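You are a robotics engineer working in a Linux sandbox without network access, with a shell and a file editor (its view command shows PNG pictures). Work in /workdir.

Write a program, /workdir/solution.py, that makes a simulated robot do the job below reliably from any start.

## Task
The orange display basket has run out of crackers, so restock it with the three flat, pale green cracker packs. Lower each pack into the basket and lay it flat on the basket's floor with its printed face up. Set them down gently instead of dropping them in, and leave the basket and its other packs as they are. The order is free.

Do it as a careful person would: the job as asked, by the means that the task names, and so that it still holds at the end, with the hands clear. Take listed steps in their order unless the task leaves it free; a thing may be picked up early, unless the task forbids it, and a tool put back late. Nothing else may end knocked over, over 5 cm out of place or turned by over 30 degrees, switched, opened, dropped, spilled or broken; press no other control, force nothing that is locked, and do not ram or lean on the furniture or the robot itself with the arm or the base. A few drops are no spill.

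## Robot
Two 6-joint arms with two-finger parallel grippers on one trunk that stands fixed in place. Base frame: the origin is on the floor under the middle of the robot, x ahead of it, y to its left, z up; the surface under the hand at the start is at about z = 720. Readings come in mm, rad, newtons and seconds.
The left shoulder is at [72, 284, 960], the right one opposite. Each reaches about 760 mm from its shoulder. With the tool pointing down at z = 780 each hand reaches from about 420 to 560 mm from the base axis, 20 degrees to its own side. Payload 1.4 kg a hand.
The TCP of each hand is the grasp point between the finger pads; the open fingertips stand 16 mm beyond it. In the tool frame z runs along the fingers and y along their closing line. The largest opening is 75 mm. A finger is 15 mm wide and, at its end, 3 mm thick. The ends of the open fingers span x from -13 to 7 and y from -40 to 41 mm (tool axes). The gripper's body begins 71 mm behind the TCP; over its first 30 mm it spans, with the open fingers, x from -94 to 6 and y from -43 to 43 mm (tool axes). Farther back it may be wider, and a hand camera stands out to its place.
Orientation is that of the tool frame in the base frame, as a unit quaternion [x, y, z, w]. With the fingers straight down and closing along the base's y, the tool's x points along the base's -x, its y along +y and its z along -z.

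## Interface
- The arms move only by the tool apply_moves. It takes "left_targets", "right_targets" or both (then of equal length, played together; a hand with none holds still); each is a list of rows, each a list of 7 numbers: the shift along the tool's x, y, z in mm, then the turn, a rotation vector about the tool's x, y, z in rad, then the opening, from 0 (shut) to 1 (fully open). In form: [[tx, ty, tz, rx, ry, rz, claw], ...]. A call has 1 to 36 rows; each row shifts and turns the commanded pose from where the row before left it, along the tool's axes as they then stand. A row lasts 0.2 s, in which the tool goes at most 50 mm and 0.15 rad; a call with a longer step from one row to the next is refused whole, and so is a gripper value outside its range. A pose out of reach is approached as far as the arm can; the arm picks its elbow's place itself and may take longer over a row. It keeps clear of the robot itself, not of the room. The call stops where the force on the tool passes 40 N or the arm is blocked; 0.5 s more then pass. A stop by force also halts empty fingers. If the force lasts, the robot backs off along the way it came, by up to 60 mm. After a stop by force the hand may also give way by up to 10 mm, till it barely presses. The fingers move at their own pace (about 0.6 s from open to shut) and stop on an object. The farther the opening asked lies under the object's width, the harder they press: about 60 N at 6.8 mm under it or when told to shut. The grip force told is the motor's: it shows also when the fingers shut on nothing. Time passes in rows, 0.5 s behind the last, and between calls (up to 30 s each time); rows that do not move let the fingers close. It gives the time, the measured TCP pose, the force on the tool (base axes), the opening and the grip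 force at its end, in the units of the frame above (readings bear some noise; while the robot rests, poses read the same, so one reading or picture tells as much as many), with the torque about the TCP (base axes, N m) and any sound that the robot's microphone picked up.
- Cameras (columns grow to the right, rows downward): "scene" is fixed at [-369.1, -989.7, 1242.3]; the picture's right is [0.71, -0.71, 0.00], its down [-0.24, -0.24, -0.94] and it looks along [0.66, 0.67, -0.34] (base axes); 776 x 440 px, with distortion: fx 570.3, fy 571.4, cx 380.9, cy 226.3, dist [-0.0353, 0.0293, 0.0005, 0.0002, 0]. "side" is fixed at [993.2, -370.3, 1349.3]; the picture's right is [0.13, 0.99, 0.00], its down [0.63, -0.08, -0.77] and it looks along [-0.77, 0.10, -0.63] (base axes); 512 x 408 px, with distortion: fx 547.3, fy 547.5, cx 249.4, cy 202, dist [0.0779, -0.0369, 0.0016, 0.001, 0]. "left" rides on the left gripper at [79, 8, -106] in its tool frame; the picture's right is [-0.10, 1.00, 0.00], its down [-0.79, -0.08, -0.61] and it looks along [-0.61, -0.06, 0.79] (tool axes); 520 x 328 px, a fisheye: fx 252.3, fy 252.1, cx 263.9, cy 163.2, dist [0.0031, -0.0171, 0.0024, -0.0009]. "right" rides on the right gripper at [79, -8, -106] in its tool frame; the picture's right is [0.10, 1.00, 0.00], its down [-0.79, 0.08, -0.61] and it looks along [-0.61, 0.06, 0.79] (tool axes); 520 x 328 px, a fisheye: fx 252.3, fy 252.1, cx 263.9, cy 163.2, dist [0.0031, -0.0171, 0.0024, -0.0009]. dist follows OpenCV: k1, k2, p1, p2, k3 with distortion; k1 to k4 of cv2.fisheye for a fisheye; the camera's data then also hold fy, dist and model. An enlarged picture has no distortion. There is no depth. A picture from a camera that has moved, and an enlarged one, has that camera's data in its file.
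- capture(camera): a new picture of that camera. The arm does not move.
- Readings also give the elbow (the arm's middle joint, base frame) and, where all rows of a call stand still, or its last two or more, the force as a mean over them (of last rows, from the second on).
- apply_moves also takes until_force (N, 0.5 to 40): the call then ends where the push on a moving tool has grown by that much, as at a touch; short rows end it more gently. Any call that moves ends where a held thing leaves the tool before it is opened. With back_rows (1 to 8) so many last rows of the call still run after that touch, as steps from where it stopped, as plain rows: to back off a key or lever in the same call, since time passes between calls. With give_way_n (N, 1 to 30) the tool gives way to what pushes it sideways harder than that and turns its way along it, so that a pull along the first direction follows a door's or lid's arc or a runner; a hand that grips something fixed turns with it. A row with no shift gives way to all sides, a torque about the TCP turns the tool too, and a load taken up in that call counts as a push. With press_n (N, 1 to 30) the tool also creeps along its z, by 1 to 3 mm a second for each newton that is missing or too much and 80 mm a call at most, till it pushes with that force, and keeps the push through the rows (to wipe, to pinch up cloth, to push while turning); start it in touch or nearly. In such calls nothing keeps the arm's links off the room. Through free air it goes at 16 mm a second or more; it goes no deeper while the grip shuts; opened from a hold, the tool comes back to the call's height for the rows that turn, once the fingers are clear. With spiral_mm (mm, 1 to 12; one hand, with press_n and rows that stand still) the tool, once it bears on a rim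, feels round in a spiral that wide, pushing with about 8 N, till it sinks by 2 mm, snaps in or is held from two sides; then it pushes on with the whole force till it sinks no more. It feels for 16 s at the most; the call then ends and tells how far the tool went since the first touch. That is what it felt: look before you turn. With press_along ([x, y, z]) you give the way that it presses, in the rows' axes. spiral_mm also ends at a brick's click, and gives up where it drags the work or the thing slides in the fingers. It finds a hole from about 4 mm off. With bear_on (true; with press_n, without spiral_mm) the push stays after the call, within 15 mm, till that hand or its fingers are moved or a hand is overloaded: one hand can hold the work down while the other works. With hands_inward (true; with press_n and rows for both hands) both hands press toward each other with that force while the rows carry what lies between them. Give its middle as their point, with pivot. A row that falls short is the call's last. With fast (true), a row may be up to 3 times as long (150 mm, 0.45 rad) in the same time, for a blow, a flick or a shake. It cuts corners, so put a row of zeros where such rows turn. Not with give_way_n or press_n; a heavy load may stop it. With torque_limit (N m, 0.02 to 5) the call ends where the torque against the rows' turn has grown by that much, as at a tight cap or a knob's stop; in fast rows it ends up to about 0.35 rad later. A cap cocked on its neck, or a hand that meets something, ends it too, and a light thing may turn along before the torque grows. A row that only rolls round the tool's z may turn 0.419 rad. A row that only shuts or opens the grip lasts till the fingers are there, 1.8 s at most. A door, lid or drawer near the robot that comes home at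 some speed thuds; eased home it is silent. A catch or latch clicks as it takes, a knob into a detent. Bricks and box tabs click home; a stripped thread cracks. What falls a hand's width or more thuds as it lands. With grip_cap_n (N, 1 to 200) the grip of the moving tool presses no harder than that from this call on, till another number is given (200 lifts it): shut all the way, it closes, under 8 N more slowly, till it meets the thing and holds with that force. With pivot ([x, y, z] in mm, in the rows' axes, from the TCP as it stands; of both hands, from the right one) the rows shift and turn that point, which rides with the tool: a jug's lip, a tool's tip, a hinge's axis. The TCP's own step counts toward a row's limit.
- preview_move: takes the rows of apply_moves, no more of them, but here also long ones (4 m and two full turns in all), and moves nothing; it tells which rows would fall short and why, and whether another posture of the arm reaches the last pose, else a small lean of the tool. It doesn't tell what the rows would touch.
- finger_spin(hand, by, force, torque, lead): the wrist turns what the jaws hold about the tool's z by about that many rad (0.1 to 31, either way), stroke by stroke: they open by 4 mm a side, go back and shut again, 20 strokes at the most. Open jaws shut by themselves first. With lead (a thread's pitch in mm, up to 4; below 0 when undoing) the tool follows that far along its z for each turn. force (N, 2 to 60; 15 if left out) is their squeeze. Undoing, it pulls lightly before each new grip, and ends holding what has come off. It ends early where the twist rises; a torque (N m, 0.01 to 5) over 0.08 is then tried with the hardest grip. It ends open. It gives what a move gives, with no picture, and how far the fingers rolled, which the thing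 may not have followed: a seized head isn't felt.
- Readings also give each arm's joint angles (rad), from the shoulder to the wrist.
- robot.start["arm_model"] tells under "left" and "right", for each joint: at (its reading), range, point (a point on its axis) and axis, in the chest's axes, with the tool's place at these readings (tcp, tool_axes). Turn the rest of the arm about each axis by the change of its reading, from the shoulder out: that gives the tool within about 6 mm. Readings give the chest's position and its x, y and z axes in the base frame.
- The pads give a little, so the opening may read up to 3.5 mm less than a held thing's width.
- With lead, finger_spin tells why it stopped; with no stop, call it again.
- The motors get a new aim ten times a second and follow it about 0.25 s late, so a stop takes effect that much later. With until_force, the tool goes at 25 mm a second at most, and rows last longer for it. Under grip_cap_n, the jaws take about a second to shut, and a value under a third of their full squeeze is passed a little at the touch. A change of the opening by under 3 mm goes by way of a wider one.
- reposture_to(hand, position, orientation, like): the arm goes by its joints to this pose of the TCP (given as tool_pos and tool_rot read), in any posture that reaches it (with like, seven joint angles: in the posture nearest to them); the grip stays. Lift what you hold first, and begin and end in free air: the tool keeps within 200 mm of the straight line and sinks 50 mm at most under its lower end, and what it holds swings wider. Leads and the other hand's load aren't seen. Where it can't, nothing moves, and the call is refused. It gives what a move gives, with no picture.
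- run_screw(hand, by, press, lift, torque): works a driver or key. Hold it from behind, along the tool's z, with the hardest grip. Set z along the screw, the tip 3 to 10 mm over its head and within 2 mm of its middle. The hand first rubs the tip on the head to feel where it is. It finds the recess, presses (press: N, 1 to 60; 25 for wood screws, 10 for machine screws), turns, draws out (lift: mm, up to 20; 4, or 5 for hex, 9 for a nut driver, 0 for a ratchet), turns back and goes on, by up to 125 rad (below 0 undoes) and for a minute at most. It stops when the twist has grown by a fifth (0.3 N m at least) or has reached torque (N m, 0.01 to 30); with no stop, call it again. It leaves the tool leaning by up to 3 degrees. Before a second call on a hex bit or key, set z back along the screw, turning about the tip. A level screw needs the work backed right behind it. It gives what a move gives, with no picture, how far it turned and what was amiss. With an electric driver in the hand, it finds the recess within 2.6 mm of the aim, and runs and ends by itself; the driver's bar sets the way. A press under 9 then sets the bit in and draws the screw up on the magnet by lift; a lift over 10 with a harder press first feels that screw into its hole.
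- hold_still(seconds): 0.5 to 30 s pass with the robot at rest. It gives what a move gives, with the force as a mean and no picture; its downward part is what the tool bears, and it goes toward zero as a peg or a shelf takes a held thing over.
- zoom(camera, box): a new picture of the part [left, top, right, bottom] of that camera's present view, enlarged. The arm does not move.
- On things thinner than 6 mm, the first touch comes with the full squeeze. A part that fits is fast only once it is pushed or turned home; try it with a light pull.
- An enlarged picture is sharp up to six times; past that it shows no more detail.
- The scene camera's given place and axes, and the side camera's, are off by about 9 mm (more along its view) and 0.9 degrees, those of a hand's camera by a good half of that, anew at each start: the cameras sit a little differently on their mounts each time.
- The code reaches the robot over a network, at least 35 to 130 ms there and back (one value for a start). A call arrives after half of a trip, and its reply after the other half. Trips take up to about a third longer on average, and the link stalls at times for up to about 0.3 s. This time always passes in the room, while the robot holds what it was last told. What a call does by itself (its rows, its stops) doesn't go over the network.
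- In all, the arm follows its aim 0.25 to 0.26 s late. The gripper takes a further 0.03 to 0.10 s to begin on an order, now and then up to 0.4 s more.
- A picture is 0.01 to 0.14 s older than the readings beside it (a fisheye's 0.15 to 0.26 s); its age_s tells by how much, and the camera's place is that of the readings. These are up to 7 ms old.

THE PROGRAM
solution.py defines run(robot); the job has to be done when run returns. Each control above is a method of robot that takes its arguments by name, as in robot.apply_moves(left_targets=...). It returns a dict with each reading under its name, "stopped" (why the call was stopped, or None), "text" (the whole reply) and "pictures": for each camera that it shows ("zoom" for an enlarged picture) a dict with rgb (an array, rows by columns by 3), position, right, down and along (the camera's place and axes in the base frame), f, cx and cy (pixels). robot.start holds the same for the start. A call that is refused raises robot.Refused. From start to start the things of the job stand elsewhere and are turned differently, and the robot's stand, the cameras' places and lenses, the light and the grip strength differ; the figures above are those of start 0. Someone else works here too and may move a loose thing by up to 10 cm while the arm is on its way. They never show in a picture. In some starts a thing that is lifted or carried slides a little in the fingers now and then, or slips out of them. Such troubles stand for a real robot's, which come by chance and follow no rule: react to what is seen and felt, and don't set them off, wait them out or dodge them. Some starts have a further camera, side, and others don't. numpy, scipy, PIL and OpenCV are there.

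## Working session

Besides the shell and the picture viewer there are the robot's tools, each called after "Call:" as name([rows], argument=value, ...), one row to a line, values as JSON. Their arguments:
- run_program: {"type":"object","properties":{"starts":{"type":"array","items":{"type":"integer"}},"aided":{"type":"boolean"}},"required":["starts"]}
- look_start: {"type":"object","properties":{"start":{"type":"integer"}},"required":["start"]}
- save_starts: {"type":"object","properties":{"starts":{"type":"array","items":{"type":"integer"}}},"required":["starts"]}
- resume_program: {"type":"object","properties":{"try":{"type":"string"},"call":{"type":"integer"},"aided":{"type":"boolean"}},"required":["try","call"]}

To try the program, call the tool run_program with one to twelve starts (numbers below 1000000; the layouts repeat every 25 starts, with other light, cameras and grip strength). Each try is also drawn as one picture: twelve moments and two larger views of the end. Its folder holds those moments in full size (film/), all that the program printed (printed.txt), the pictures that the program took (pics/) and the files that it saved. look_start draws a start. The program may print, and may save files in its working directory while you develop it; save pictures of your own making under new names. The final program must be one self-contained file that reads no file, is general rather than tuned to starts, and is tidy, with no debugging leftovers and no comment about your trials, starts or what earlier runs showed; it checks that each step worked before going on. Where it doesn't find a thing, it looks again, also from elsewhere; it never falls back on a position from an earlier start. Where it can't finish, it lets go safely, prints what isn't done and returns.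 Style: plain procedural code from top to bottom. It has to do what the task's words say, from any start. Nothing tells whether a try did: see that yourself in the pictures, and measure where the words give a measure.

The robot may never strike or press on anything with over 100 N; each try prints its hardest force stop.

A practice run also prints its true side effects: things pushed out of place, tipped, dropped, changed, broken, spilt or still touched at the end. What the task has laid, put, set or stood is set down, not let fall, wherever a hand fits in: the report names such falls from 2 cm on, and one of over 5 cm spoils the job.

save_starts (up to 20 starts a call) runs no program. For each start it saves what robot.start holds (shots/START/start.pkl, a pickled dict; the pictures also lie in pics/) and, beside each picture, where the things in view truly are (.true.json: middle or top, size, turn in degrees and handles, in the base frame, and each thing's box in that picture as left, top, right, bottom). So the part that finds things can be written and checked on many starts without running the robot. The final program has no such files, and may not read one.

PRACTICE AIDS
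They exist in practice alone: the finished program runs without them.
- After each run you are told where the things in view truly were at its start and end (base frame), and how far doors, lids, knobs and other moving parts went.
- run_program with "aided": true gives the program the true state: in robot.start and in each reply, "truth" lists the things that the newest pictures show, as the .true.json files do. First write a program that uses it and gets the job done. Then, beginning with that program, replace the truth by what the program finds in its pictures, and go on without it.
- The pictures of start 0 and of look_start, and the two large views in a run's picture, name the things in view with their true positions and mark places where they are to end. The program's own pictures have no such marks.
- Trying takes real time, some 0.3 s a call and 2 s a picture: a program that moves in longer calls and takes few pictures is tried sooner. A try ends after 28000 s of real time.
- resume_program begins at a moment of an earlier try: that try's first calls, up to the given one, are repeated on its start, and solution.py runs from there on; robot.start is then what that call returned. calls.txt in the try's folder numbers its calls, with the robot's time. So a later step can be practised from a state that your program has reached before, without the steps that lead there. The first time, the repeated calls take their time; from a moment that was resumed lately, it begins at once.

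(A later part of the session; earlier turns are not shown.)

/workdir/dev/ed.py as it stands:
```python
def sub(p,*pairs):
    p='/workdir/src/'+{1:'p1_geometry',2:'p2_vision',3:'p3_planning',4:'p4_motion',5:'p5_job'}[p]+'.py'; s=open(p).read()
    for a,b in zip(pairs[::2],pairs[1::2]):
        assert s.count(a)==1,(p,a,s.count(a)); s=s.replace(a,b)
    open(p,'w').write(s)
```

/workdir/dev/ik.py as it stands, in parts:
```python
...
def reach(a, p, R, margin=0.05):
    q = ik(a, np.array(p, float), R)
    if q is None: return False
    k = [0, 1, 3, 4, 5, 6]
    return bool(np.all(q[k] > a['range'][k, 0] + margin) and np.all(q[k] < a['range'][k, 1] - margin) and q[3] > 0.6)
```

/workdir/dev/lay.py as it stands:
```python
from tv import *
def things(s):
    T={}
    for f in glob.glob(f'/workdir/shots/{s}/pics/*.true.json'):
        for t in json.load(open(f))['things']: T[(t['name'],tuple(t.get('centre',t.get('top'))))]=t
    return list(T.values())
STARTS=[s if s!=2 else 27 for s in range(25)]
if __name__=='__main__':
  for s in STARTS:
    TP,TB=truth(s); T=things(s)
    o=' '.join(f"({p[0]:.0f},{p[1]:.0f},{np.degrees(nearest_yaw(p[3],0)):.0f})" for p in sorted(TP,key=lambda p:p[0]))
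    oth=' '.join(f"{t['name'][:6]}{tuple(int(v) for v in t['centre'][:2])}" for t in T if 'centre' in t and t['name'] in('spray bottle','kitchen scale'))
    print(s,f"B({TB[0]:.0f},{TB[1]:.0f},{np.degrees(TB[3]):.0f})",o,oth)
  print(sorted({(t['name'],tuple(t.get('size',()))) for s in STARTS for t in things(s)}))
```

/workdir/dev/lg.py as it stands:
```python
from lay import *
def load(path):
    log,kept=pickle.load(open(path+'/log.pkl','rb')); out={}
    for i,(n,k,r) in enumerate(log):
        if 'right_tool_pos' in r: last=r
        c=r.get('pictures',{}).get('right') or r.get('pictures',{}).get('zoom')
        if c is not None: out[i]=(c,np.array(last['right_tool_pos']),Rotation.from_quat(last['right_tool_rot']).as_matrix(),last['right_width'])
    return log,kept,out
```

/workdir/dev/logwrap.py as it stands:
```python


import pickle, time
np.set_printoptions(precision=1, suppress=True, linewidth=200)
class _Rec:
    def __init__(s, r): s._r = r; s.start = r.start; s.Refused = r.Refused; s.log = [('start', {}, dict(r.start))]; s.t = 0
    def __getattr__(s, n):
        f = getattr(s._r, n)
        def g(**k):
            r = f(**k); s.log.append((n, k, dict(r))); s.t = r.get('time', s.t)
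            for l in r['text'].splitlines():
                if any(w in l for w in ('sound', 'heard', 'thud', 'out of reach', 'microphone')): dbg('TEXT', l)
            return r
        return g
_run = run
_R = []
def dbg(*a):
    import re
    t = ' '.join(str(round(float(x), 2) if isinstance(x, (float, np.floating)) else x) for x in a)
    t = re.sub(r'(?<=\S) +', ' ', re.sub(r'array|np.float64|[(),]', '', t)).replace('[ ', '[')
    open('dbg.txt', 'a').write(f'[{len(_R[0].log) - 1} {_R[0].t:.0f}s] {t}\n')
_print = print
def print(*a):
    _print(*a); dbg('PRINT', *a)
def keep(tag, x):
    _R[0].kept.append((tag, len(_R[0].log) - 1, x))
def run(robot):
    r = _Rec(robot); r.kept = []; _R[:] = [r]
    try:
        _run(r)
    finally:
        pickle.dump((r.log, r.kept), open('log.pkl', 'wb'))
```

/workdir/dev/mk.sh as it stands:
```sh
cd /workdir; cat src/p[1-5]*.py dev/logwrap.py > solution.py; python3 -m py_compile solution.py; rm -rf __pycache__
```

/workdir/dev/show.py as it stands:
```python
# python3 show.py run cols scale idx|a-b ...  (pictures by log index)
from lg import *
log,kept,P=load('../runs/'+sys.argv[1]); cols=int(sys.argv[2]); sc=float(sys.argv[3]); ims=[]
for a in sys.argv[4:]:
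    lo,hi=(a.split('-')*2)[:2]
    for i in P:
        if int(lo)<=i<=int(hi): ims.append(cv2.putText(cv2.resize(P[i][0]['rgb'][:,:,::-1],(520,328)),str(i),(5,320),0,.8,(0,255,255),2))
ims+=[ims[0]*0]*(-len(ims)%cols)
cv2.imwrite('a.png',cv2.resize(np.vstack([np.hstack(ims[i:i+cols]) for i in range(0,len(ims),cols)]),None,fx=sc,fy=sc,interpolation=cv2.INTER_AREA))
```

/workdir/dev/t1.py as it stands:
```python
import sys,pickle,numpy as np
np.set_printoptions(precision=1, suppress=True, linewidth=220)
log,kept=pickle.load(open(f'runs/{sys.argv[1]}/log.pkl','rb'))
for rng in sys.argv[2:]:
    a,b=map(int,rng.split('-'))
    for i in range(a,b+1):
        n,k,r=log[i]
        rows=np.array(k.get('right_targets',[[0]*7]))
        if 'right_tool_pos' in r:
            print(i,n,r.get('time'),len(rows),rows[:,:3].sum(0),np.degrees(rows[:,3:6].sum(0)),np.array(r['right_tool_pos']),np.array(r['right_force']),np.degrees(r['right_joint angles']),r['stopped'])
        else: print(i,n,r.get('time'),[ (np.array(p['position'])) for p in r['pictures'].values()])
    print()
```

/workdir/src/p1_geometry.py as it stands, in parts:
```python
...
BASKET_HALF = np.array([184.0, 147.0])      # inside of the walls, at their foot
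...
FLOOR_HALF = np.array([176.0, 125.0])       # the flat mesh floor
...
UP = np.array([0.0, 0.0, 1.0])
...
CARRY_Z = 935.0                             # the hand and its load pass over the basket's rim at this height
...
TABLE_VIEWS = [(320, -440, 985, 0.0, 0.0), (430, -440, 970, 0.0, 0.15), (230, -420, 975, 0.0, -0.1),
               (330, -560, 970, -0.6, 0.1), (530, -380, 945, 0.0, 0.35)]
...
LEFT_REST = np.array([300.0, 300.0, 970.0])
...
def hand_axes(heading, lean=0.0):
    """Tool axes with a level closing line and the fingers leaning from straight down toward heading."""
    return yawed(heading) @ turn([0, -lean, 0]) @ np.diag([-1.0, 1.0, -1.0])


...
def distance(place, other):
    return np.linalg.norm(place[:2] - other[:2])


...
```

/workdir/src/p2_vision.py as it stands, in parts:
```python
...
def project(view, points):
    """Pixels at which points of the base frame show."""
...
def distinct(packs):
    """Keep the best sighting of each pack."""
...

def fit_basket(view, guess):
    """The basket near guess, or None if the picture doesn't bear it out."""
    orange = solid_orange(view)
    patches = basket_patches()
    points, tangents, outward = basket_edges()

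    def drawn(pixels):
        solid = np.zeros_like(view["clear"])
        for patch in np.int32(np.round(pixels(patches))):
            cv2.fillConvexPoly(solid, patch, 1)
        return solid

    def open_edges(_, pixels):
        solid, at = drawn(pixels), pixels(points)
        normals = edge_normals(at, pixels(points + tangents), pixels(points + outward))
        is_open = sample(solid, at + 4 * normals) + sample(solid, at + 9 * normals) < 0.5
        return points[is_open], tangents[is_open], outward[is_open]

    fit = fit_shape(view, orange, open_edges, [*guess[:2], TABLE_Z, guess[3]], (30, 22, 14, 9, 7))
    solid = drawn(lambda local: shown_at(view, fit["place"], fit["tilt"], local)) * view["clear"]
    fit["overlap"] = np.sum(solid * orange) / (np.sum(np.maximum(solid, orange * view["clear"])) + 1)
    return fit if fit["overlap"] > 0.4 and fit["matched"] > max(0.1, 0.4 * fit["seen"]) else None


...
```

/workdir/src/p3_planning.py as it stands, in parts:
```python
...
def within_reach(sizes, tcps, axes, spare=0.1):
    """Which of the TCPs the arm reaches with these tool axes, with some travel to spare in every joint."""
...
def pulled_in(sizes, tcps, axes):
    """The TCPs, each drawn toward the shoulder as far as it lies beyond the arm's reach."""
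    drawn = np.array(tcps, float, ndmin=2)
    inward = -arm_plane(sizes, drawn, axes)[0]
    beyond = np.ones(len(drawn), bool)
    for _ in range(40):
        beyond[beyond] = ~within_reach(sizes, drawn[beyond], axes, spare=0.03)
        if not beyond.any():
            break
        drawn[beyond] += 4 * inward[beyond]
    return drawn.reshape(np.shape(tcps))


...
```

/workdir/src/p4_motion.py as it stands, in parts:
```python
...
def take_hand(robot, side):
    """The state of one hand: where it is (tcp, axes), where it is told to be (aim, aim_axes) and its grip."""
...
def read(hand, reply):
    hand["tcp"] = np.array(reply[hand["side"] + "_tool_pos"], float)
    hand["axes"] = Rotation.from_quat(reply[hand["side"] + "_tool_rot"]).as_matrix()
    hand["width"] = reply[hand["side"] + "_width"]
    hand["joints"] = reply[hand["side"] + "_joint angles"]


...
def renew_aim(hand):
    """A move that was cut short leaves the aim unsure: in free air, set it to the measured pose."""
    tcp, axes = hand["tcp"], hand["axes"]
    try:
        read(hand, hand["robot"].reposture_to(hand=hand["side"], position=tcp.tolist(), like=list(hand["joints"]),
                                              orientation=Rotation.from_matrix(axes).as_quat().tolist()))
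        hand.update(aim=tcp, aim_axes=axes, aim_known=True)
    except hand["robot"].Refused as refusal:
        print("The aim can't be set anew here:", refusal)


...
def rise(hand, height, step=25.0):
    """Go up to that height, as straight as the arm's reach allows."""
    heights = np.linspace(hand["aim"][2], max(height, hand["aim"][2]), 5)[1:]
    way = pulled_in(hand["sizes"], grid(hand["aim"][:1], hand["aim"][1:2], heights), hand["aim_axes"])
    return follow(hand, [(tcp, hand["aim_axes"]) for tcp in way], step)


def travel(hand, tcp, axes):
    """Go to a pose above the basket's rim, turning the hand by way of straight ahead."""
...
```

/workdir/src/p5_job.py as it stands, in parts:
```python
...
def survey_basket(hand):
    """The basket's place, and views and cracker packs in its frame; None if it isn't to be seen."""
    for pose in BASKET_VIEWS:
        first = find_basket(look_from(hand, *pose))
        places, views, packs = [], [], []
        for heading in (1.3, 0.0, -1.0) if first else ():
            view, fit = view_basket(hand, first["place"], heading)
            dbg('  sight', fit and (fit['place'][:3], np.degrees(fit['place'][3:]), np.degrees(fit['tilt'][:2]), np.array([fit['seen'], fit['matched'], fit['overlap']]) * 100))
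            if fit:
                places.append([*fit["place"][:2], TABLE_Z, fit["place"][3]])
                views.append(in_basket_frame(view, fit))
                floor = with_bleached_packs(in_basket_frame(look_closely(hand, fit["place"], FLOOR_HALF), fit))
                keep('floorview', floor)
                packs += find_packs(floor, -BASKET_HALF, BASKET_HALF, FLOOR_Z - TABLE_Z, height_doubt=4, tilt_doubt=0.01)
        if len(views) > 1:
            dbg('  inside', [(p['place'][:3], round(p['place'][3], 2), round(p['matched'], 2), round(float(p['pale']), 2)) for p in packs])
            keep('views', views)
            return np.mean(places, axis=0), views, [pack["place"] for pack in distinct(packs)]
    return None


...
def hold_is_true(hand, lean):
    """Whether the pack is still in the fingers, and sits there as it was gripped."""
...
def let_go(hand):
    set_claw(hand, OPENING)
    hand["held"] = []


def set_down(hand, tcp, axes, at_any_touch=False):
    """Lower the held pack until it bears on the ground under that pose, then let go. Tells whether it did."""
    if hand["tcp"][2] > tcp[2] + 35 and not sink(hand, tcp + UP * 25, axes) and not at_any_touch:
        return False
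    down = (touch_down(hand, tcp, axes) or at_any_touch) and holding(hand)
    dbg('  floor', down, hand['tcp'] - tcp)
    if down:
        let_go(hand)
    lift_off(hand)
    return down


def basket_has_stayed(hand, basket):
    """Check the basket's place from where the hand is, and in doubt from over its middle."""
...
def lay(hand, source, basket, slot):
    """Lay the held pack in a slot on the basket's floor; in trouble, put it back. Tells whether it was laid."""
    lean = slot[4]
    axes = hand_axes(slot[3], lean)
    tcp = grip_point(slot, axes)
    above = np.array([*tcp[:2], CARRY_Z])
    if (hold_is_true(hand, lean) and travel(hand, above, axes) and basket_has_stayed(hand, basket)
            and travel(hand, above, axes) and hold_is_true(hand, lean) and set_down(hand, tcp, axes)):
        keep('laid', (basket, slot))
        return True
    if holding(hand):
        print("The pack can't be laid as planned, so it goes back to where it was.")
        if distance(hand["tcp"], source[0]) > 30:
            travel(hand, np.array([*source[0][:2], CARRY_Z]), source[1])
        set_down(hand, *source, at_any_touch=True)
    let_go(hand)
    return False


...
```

```bash
cd /workdir && python3 dev/sm.py 020 | cut -c1-700; grep -m2 TEXT runs/020_start15/dbg.txt; grep -m2 TEXT runs/020_start18/dbg.txt; python3 dev/t1.py 020_start15 0-8;  python3 dev/t1.py 020_start18 0-7
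```

```text
020_start10 274s lag12 low-4 | G0.4/19 f(2,1,4) | G0.3/24 f(4,2,3) | S0.45@642 | G0.2/26 f(3,1,2)
020_start12 354s lag10 low-2 | G0.5/20 57:hold 66.1 [-4.5 1.6 0.8] [-2.1] [-0.5 3.9] 0.48 f(1,1,-1) | S0.65@544 gone103 | S0.55@454 | G0.4/21 f(-0,-0,-1) | S0.65@664 | G0.2/26 267:basket [18.3 1.2 -5.5] [-0.1]  f(-1,-0,0)
020_start13 490s lag9 low-12 | G0.2/14 f(1,0,-0) | G0.3/27 gone102 | G0.0/13 134:hold 66.6 [15.7 1.3 -5. ] [-1.9] [-0.8 7.8] 0.41 134:PRINT The pack can't be laid as planned so it goes back to where it was. f(1,-0,0) | G0.0/14 192:hold 66.4 [20.2 2.7 -5.2] [-2.2] [-4.8 11.2] 0.47 192:PRINT The pack can't be laid as planned so it goes back to where it was. f(1,-0,0) | G0.0/18 251:hold 66.4 [15.7 1.5 -5.1] [-1.7] [-1. 7.7] 0.39 251:PRINT The pack can't be laid as planned so it goes back to where it was. f(0,-0,0) | G0.0/18 309:hold 66.4 [12. 1.5 -5. ] [-1.5] [-0.7 6.2] 0.43 f(0,0,0) | S0.45@639 | G0.3/13 f(-0,-0,2)
020_start15 15s lag0 low0 3:TEXT right hand out of reach approached as far as the arm can: row 5 row 5: joint 4 at its 3:PRINT The arm didn't get to its aim: it is out of reach 7:TEXT right hand out of reach approached as far as the arm can: row 1 row 1: joint 4 at its 7:PRINT The arm didn't get to its aim: it is out of reach 11:TEXT right hand out of reach approached as far as the arm can: row 1 row 1: joint 4 at its 11:PRINT The arm didn't get to its aim: it is out of reach 15:TEXT right hand out of reach approached as far as the arm can: row 1 row 1: joint 4 at its 15:PRINT The arm didn't get to its aim: it is out of reach 19:TEXT right hand out of reach approached as far as the arm can: 
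020_start16 271s lag10 low-2 | G0.5/16 f(3,1,4) | G0.4/23 f(2,2,4) | S0.45@487 | G0.2/26 f(-0,0,0)
020_start17 275s lag8 low-3 | G0.2/17 55:basket [-1.7 -19. -7.1] [0.3]  f(5,2,1) | G0.1/12 126:hold 66.5 [10.9 0. -3.9] [-0.5] [-0.1 6.7] 0.54 f(0,0,1) | S0.65@471 | G0.1/23 f(0,-0,1) 238:PRINT The arm didn't get to its aim: stopped in row 1 right hand: the force on the tool pa
020_start18 147s lag0 low0 3:TEXT right hand out of reach approached as far as the arm can: row 4 row 4: joint 4 at its 3:PRINT The arm didn't get to its aim: it is out of reach 7:TEXT right hand out of reach approached as far as the arm can: row 1 row 1: joint 4 at its 7:PRINT The arm didn't get to its aim: it is out of reach 11:TEXT right hand out of reach approached as far as the arm can: row 1 row 1: joint 4 at its 11:PRINT The arm didn't get to its aim: it is out of reach 15:TEXT right hand out of reach approached as far as the arm can: row 1 row 1: joint 4 at its 15:PRINT The arm didn't get to its aim: it is out of reach 18:TEXT right hand out of reach approached as far as the arm can:
020_start19 462s lag8 low-14 rej25 | G0.5/16 f(6,3,9) rej95 | G0.1/26 f(2,1,-0) | G0.4/28 | S0.55@388 | G0.4/28 f(4,3,4) 272:strays [54.9 64.5 -0.2 1.6 36.9 -27.5 -2.5 0. ] unseen 0 | G0.5/16 f(7,3,8) 331:strays [36.6 -28.1 -2.1 -0. ] unseen 0 | G0.2/26 f(2,0,2)
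020_start20 301s lag8 low-1 | G0.1/13 gone35 | G0.1/13 f(-0,-1,1) | G0.4/19 146:basket [5.6 -16.6 0.6] [1.7] [ f(5,1,4) | S0.3@608 | G0.3/26 f(2,2,5)
020_start22 331s lag10 low-6 | S0.65@361 | G0.3/17 f(-1,0,1) | S0.3@464 | G0.2/17 f(0,-0,-1) | S0.65@592 | G0.2/32 f(0,0,-0)
020_start24 278s lag7 low-5 | G0.2/17 f(3,4,2) | G0.4/19 f(4,3,3) | S0.55@689 | G0.2/27 f(-1,-1,-1)
020_start27 377s lag10 low-9 | G0.1/19 gone34 | G0.0/26 61:down True [-0.8 -2.5 -12.3] [1.3 -0.5 0.1] | G0.0/26 f(1,-0,0) | S0.65@685 | G0.5/15 200:hold 66.3 [4.8 0.1 -5.6] [-0.5] [-0.1 4.9] 0.6 f(3,2,2) | S0.55@413 | G0.1/23 f(1,1,1)
[3 6s] TEXT right hand out of reach approached as far as the arm can: row 5 row 5: joint 4 at its end 1 is at the shoulder; short by 27.0 mm and 0.0 rad
[7 8s] TEXT right hand out of reach approached as far as the arm can: row 1 row 1: joint 4 at its end 1 is at the shoulder; short by 29.0 mm and 0.0 rad
[3 6s] TEXT right hand out of reach approached as far as the arm can: row 4 row 4: joint 4 at its end 1 is at the shoulder; short by 6.0 mm and 0.0 rad
[7 8s] TEXT right hand out of reach approached as far as the arm can: row 1 row 1: joint 4 at its end 1 is at the shoulder; short by 29.0 mm and 0.0 rad
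0 start 0.0 1 [0 0 0] [0. 0. 0.] [ 167.2 -532.4 1010.7] [ 0.8 -0.3 -0.1] [-56.8   1.1   0.   96.5  82.1  90.3 -56.6] None
1 apply_moves 1.6 1 [0 0 0] [0. 0. 0.] [ 167.3 -532.4 1010.7] [ 0.5 -0.5  0.2] [-56.8   1.1   0.   96.5  82.1  90.3 -56.6] None
2 apply_moves 4.8 1 [0 0 0] [0. 0. 0.] [ 167.2 -532.4 1010.7] [ 0.5 -0.6 -0.4] [-56.8   1.1   0.   96.5  82.1  90.3 -56.6] None
3 apply_moves 6.4 17 [-152.4   92.7   24.8] [-0.5 -0.1 -0.2] [ 105.4 -420.3 1007.1] [-0.1 -3.   2.3] [-53.1 -26.9   0.  118.8  87.5  90.3 -52.9] None
4 capture None [array([  26.5, -427.5, 1113.2])]
5 zoom None [array([  26.4, -427.3, 1113.2])]
6 reposture_to 7.3 1 [0 0 0] [0. 0. 0.] [ 105.2 -420.4 1007.3] [ 0.4 -0.4 -0.5] [-53.2 -27.    0.  118.7  87.5  90.3 -53. ] None
7 apply_moves 8.1 21 [-320.7  -18.8   63.2] [-0.7 -8.4 -0.2] [ 103.3 -417.9 1006.5] [ 1.2 -1.8  1.3] [-53.1 -28.    0.  119.4  87.5  90.3 -52.9] None
8 capture None [array([  24.3, -424.4, 1112.3])]

0 start 0.0 1 [0 0 0] [0. 0. 0.] [ 266.1 -290.1 1004.2] [ 0.3 -0.4  0.5] [  2.   -4.6   0.  103.5  81.1  89.6   1.9] None
1 apply_moves 1.8 1 [0 0 0] [0. 0. 0.] [ 266.1 -290.2 1004.2] [ 0.1 -0.9 -0.5] [  1.9  -4.6   0.  103.5  81.1  89.6   1.9] None
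2 apply_moves 5.0 1 [0 0 0] [0. 0. 0.] [ 266.1 -290.2 1004.2] [ 0.9  0.3 -0.4] [  1.9  -4.6   0.  103.5  81.1  89.6   1.9] None
3 apply_moves 6.5 16 [ -53.7 -149.9   18.7] [0.3 0.  0.1] [ 154.7 -300.3  999.9] [3.  1.5 1. ] [ -0.6 -29.6   0.  121.7  87.4  89.6  -0.5] None
4 capture None [array([  74.6, -309.4, 1105.5])]
5 zoom None [array([  74.6, -309.4, 1105.5])]
6 reposture_to 7.6 1 [0 0 0] [0. 0. 0.] [ 154.2 -300.1 1000.2] [-0.9  0.  -0.9] [ -0.5 -29.7   0.  121.7  87.5  89.6  -0.4] None
7 apply_moves 8.4 21 [-272.2 -139.6   53.7] [ 0.3 -8.1 -0.1] [ 152.2 -300.3 1000. ] [0.3 1.5 1.4] [ -0.7 -30.6   0.  122.   87.6  89.6  -0.5] None
```

```bash
cd /workdir && cat > dev/dl.sh <<'E'
awk -F'[][ ]' -v a=$2 -v b=$3 '{n=$2+0; if (n>=a && n<=b) print}' /workdir/runs/$1/dbg.txt | cut -c1-${4:-200}
E
sh dev/dl.sh 020_start17 232 239; (cd dev; python3 t2.py 020_start17 235-239 | tail -6); echo; sh dev/dl.sh 020_start13 122 134 | grep -v ' td '; echo;  sh dev/dl.sh 020_start27 48 62 ; cd dev; python3 show.py 020_start13 4 0.7 123-134 181-192
```

```text
[232 247s]     td [-1.2 -0.5 7.2] [1.7 2. 3.3]
[233 248s]     td [-1.4 -0.2 3.3] [0.7 1.8 2.9]
[234 249s]     td [-1.1 -0.3 1.9] [0. 1.5 5. ]
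[235 250s]     td [-1. -0.5 1.6] [0.1 1.4 8.2]
[236 250s]     td [-0.7 -0.4 1.2] [0.4 1.5 11.3]
[237 251s]     td [0. -0.4 0.9] [1.1 1.5 14.5]
[237 251s]   floor True [0. -0.4 0.9]
[238 252s] PRINT The arm didn't get to its aim: stopped in row 1 right hand: the force on the tool passed its limit at 40 N the readings are from after the stop; the commanded pose is now the measured
[239 253s]     up [4.7 1. 5.3]
235 1 [ 393.6 -182.   735.7] [0.1 1.4 8.2] [ 18.4  41.5 107.4  25.6  91.5  14.7] [ 0.1 -1.4  0.1  0.9 -0.2  0.1] [-4.3 -0.6  5.5]
236 1 [ 393.6 -182.   732.2] [ 0.4  1.5 11.3] [ 18.4  42.  107.4  25.   91.5  14.7] [ 0.1 -1.9  0.1  1.4 -0.2  0.1] [-4.6 -1.6  8.4]
237 1 [ 393.6 -182.   728.7] [ 1.1  1.5 14.5] [ 18.4  42.6 107.5  24.4  91.5  14.7] [ 0.1 -2.3 -0.1  2.   0.   0.1] [-6.8 -0.7  9. ]
238 2 [ 393.6 -182.   728.7] [ 1.4  2.4 13.4] [ 18.4  42.6 107.5  24.4  91.5  14.7] [ 0.3 -1.9 -0.4  2.1  0.   0.1] [ 0.9  0.3 -0.6]
239 3 [ 399.3 -180.1  735.6] [ 0.3  1.8 11.8] [ 18.4  42.4 105.5  26.5  91.5  14.7] [ 0.2 -1.9 -0.   1.6  0.   0.1] [ 0.2  0.9 -1.4]


[129 142s]   down True [2.9 -1. -4.7] [0.5 0.3 0.4]
[130 144s]   grip 66.6
[131 146s]     up [1.5 5.3 5.6]
[132 146s]     up [0.3 3.8 8.6]
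[133 147s]     up [-0.5 1.4 16.1]
[134 147s]   hold 66.6 [15.7 1.3 -5. ] [-1.9] [-0.8 7.8] 0.41
[134 147s] PRINT The pack can't be laid as planned so it goes back to where it was.

[48 58s]     sink [1.4 -1.2 -0. ] [5.7 2.2 5.6]
[49 58s]   home 56.48 [517.4 -394.8 717.3] [-91.8] [-0.8 0.8] 1.0 [1.4 -2.7 -56.4]
[50 59s]     sink [-1.2 0.2 0.8] [4.5 2.4 6.5]
[51 59s]   home 29.0 [517.8 -394.8 716.8] [-91.8] [-1. 1.] 1.0 [0.1 1.6 -30.3]
[52 60s]     td [-0.8 -3.3 26.3] [1.8 3.3 6. ]
[53 61s]     td [-0.7 -3.7 20.5] [-0.9 3.8 3.7]
[54 62s]     td [0.1 -0.7 17.6] [-0.5 3.5 4.3]
[55 63s]     td [0.1 0.9 14. ] [0.5 3.4 4.2]
[56 63s]     td [0.6 2.9 12.6] [3.1 2.7 6.3]
[57 64s]     td [1. 2.9 11.9] [3.1 2.3 9.1]
[58 65s]     td [1. 3. 11.7] [3.2 2.3 12.4]
[59 66s]     td [1.1 3. 11.4] [3.2 2.2 15.6]
[60 67s]     td [0.9 3.1 11.1] [3.3 2.4 18.8]
[61 67s]   down True [-0.8 -2.5 -12.3] [1.3 -0.5 0.1]
[62 68s]     up [1.5 5.9 12.6]
```

View /workdir/dev/a.png

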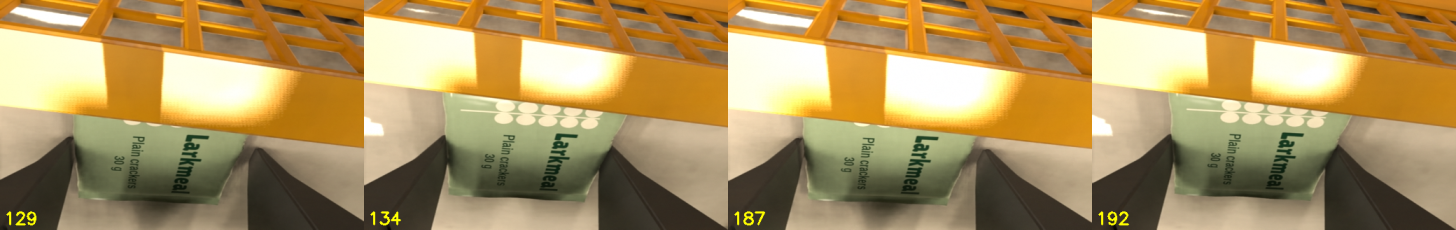

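```bash
cd /workdir && sh dev/dl.sh 020_start19 120 400 330 | grep -E 'step|inside|floor|  basket|hold|down|slide'; cd dev; python3 show.py 020_start19 4 0.7 143-152 236-272
```

```text
[124 137s]   hold 66.6 [0.8 0.9 -1.7] [0.1] [0.2 -0.5] 0.7
[127 143s]   basket [3.3 -1.8 1.2] [-0.3] [-0.4 -2.3] [31.8 22.9 70.1]
[129 145s]   hold 66.6 [3.3 0.4 -3.7] [0.4] [0.1 -0.1] 0.72
[145 161s]   floor True [1.8 0.7 -0. ]
[161 183s]   inside [[31.9 -19.7 -2.5] 0.01 0.84 0.87 [129.3 23.8 6.3] 0.01 0.49 0.88 [37. -28.1 -2.6] -0.0 1.0 0.89 [143.1 21.9 -1.6] 0.01 0.74 0.87 [34.7 -33.2 1.1] 0.02 0.64 0.87 [132.5 16.6 5.7] 0.02 0.53 0.88]
[165 188s] step {'pack': [456.2 -385.3 720. 0.5] 'slot': [533.5 -21.9 726. 1.6 0.4 28.2]} [37.1 73. 6. ]
[179 204s] step {'pack': [388.5 -341.5 720. 0.4] 'slide': 1.3750171659538701 0.55 0 [0. -45. 0.]} False
[200 229s]     slide [2.6 -35.3 0.2] [5.9 16.1 13.4]
[209 240s] step {'pack': [390.4 -380.5 720. 0.4] 'slot': [533.5 -21.9 726. 1.6 0.4 28.2]} [37.1 73. 6. ]
[233 263s]   down True [0.4 0.6 -3. ] [-1.1 0.9 -0.2]
[238 268s]   hold 67.3 [0.8 -0.2 -2.9] [0.5] [1.1 1.2] 0.71
[241 274s]   basket [1.6 2.8 5.5] [0.2] [-0.2 -1.7] [27.4 18. 74.2]
[243 276s]   hold 66.1 [1. -1.4 -3.6] [0.3] [0.6 1.8] 0.68
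[257 291s]   floor True [4.5 2.6 4.3]
[272 313s]   inside [[31.8 -19.9 -2.2] 0.01 0.81 0.87 [46.9 71.9 4.4] 1.56 0.58 0.87 [129.4 23.7 6.3] 0.0 0.48 0.87 [36.9 -27.5 -2.5] 0.0 1.0 0.89 [121. 21.9 0. ] 0.02 0.72 0.87 [56.6 69. 0.4] 1.55 0.69 0.9 [54.9 64.5 -0.2] 1.57 0.84 0.88 [34.5 -32.6 1.5] 0.02 0.64 0.87 [136.2 16.3 4.4] 0.01 0.53 0.88]
[272 313s] step {'pack': [551.8 -30.6 719.8 1.6] 'slot': [521.6 -22. 726. 1.6 0.5 16. ]} [24.7 73. 6. ]
[292 336s]   down True [-3.5 0.5 -5.1] [-0.1 0.8 0.2]
[298 343s]   hold 66.5 [-2.2 -1. -4.8] [-0.2] [0.8 -0.8] 0.6
[301 346s]   basket [0.1 1.9 6.7] [-0.3] [-0.5 -1.8] [28.5 18.6 75.1]
[303 348s]   hold 66.5 [-5.6 -1.6 -4.4] [-0.7] [0.7 -3.2] 0.65
[316 362s]   floor True [6.6 2.9 8.2]
[331 385s]   inside [[31.6 -19.9 -2.3] 0.0 0.82 0.87 [37.3 69.5 2.9] 1.57 0.66 0.87 [129.6 23.7 6.1] 0.0 0.46 0.88 [36.6 -28.1 -2.1] -0.0 1.0 0.9 [143.5 21.4 -1.5] 0.01 0.76 0.87 [44.6 65.4 0.9] 1.56 0.69 0.88 [43. 61.5 1. ] 1.58 0.86 0.87 [34.7 -32.8 1.5] 0.01 0.64 0.87 [132.7 16.3 5.7] 0.02 0.52 0.88]
[331 385s] step {'pack': [532.9 -124. 717.9 -0. ] 'slot': [575.2 -166.7 726. -0. 0.2 26.4]} [78.9 -70.8 6. ]
[354 408s]   down True [2.4 0.1 -5.2] [0.8 0.1 0.2]
[360 415s]   hold 66.6 [1.2 0.6 -2.7] [0.5] [1.7 -0.8] 0.64
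[363 419s]   basket [3.1 -4.9 2.2] [-0.5] [-0.2 -2.8] [26.6 20.3 80.4]
[365 421s]   hold 66.6 [0.9 0.7 -3.8] [-0.4] [0.1 0.4] 0.61
[380 436s]   floor True [2.5 0.3 2.3]
[396 458s]   inside [[80.4 -66. -3.7] -0.0 0.99 0.87 [37. 69.3 3.2] 1.57 0.67 0.87 [128.9 23.2 6.4] 0.01 0.49 0.88 [142.9 22.1 -1.2] 0.01 0.75 0.87 [83.1 -73.9 1.2] -0.0 0.74 0.91 [44.3 65.6 1.2] 1.56 0.7 0.89 [42.6 61.5 0.9] 1.58 0.86 0.87 [82.2 -76.5 3.1] 0.01 0.58 0.87 [132.5 16.6 5.7] 0.01 0.52 0.88]
[398 462s] PRINT All three cracker packs lie on the basket's floor.
```

View /workdir/dev/a.png

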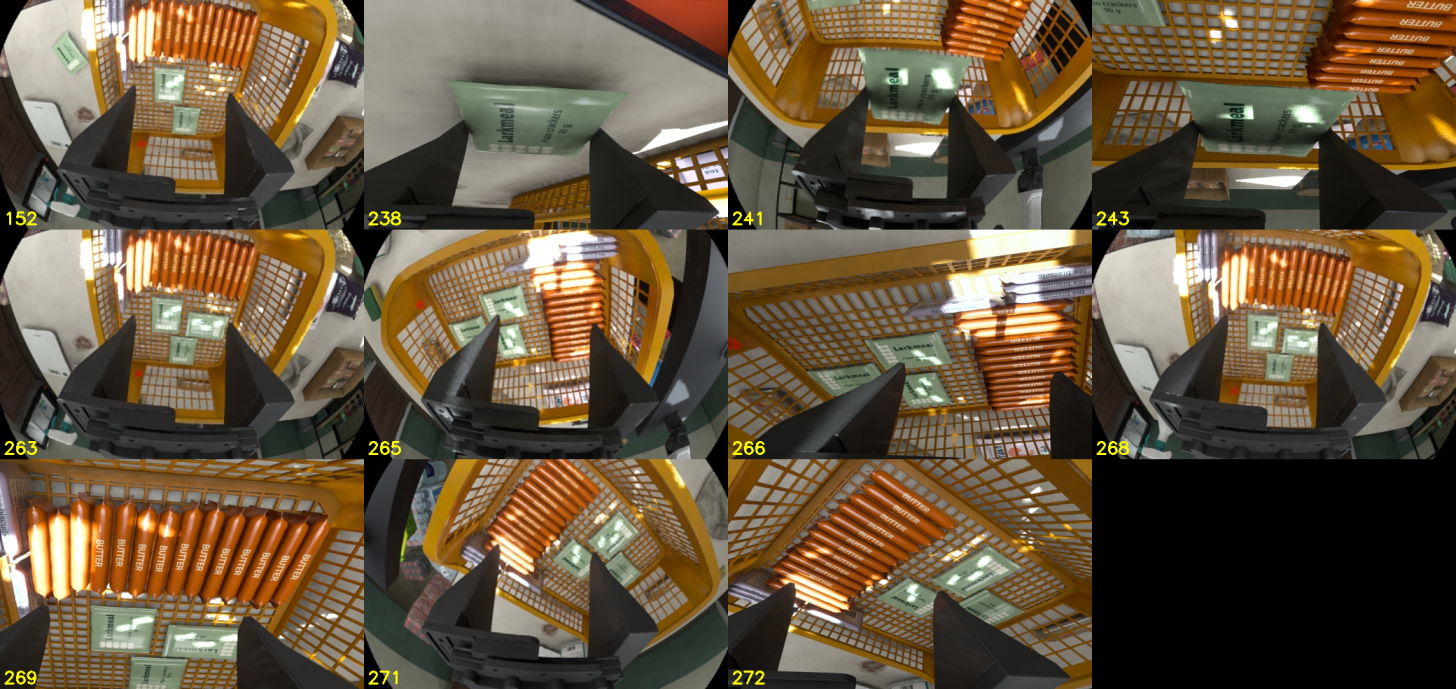

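```bash
cd /workdir/dev && python3 - <<'E'
from ed import sub
sub(3,'''    """The TCPs, each drawn toward the shoulder as far as it lies beyond the arm's reach."""
    drawn = np.array(tcps, float, ndmin=2)
''','''    """The TCPs, each lowered if it is high and drawn toward the shoulder, as far as that brings it within reach."""
    drawn = np.array(tcps, float, ndmin=2)
''','''    for _ in range(40):
        beyond''','''    for _ in range(60):
        beyond''','''        drawn[beyond] += 4 * inward[beyond]
    return drawn.reshape(np.shape(tcps))''','''        drawn[beyond] += 4 * np.where(drawn[:, 2:] > CARRY_Z + 22, -UP, inward)[beyond]
    return np.where(beyond[:, None], tcps, drawn).reshape(np.shape(tcps))''')
sub(4,'''    tcp, axes = hand["tcp"], hand["axes"]
    try:''','''    tcp, axes = pulled_in(hand["sizes"], hand["tcp"], hand["axes"]), hand["axes"]
    try:''')
sub(2,'''def fit_basket(view, guess):''','''def mean_places(packs):
    """The place of each pack, as the mean of its sightings."""
    places = []
    for best in distinct(packs):
        sightings = [fit["place"][:3] for fit in packs if distance(fit["place"], best["place"]) < 25]
        places.append(np.array([*np.mean(sightings, axis=0), best["place"][3]]))
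    return places


def fit_basket(view, guess):''')
sub(5,'[pack["place"] for pack in distinct(packs)]','mean_places(packs)','> -6):','> -10):','fit["place"], FLOOR_HALF), fit))','fit["place"], BASKET_HALF + 25), fit))',
'''    if (hold_is_true(hand, lean) and travel(hand, above, axes) and basket_has_stayed(hand, basket)
''','''    if (rise(hand, CARRY_Z) and hold_is_true(hand, lean)
            and travel(hand, above, axes) and basket_has_stayed(hand, basket)
''','''    if down:
        let_go(hand)''','''    if down:
        follow(hand, [(hand["aim"] + 4 * UP, axes)], rest=0)
        let_go(hand)''')
E
python3 - <<'E'
from lg import *
np.set_printoptions(precision=1, suppress=True, linewidth=220)
log,kept,P=load('../runs/020_start19')
for i in (266,269,272): print(log[i][1],P[i][0]['rgb'].shape,P[i][0]['f'],project(P[i-1][0],P[i][0]['position']+np.array(P[i][0]['along'])*100))
# start poses: every waypoint within reach?
exec(open('../src/p4_motion.py').read())
def follow(hand,poses,step=0,rest=0):
    for t,a in poses:
        hand['J']=max(hand['J'],np.linalg.norm(t-hand['aim'])); hand['aim'],hand['aim_axes']=t,a
        hand['bad']+=int(not within_reach(hand['sizes'],t[None],a,0.029)[0]); hand['minx']=min(hand['minx'],t[0])
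    return True
class R: pass
for f in sorted(glob.glob('../shots/*/start.pkl')):
    r=R(); r.start=pickle.load(open(f,'rb')); o=''
    for side in('left','right'):
        h=take_hand(r,side); h.update(J=0,bad=0,minx=999); p=h['tcp']
        if side=='left': rise(h,LEFT_REST[2]); travel(h,LEFT_REST,hand_axes(0))
        else: travel(h,np.array(TABLE_VIEWS[0][:3],float),hand_axes(0))
        if h['bad'] or h['J']>45 or h['minx']<min(240,p[0]-5): o+=f" {side} {p} bad{h['bad']} J{h['J']:.0f} minx{h['minx']:.0f}"
    if o: print(f,o)
E
```

```text
{'camera': 'right', 'box': [102, 0, 344, 242]} (520, 520, 3) 396.1 [263.9 163.2]
{'camera': 'right', 'box': [177, 4, 380, 207]} (520, 520, 3) 515.3 [264.2 163.2]
{'camera': 'right', 'box': [157, 0, 415, 258]} (520, 520, 3) 378.5 [263.9 163.2]
```

```bash
cd /workdir && sh dev/mk.sh && du -sh runs; df -h . | tail -1
```

```text
4.9G	runs
/dev/vda        252G  6.8G   75G   9% /
```

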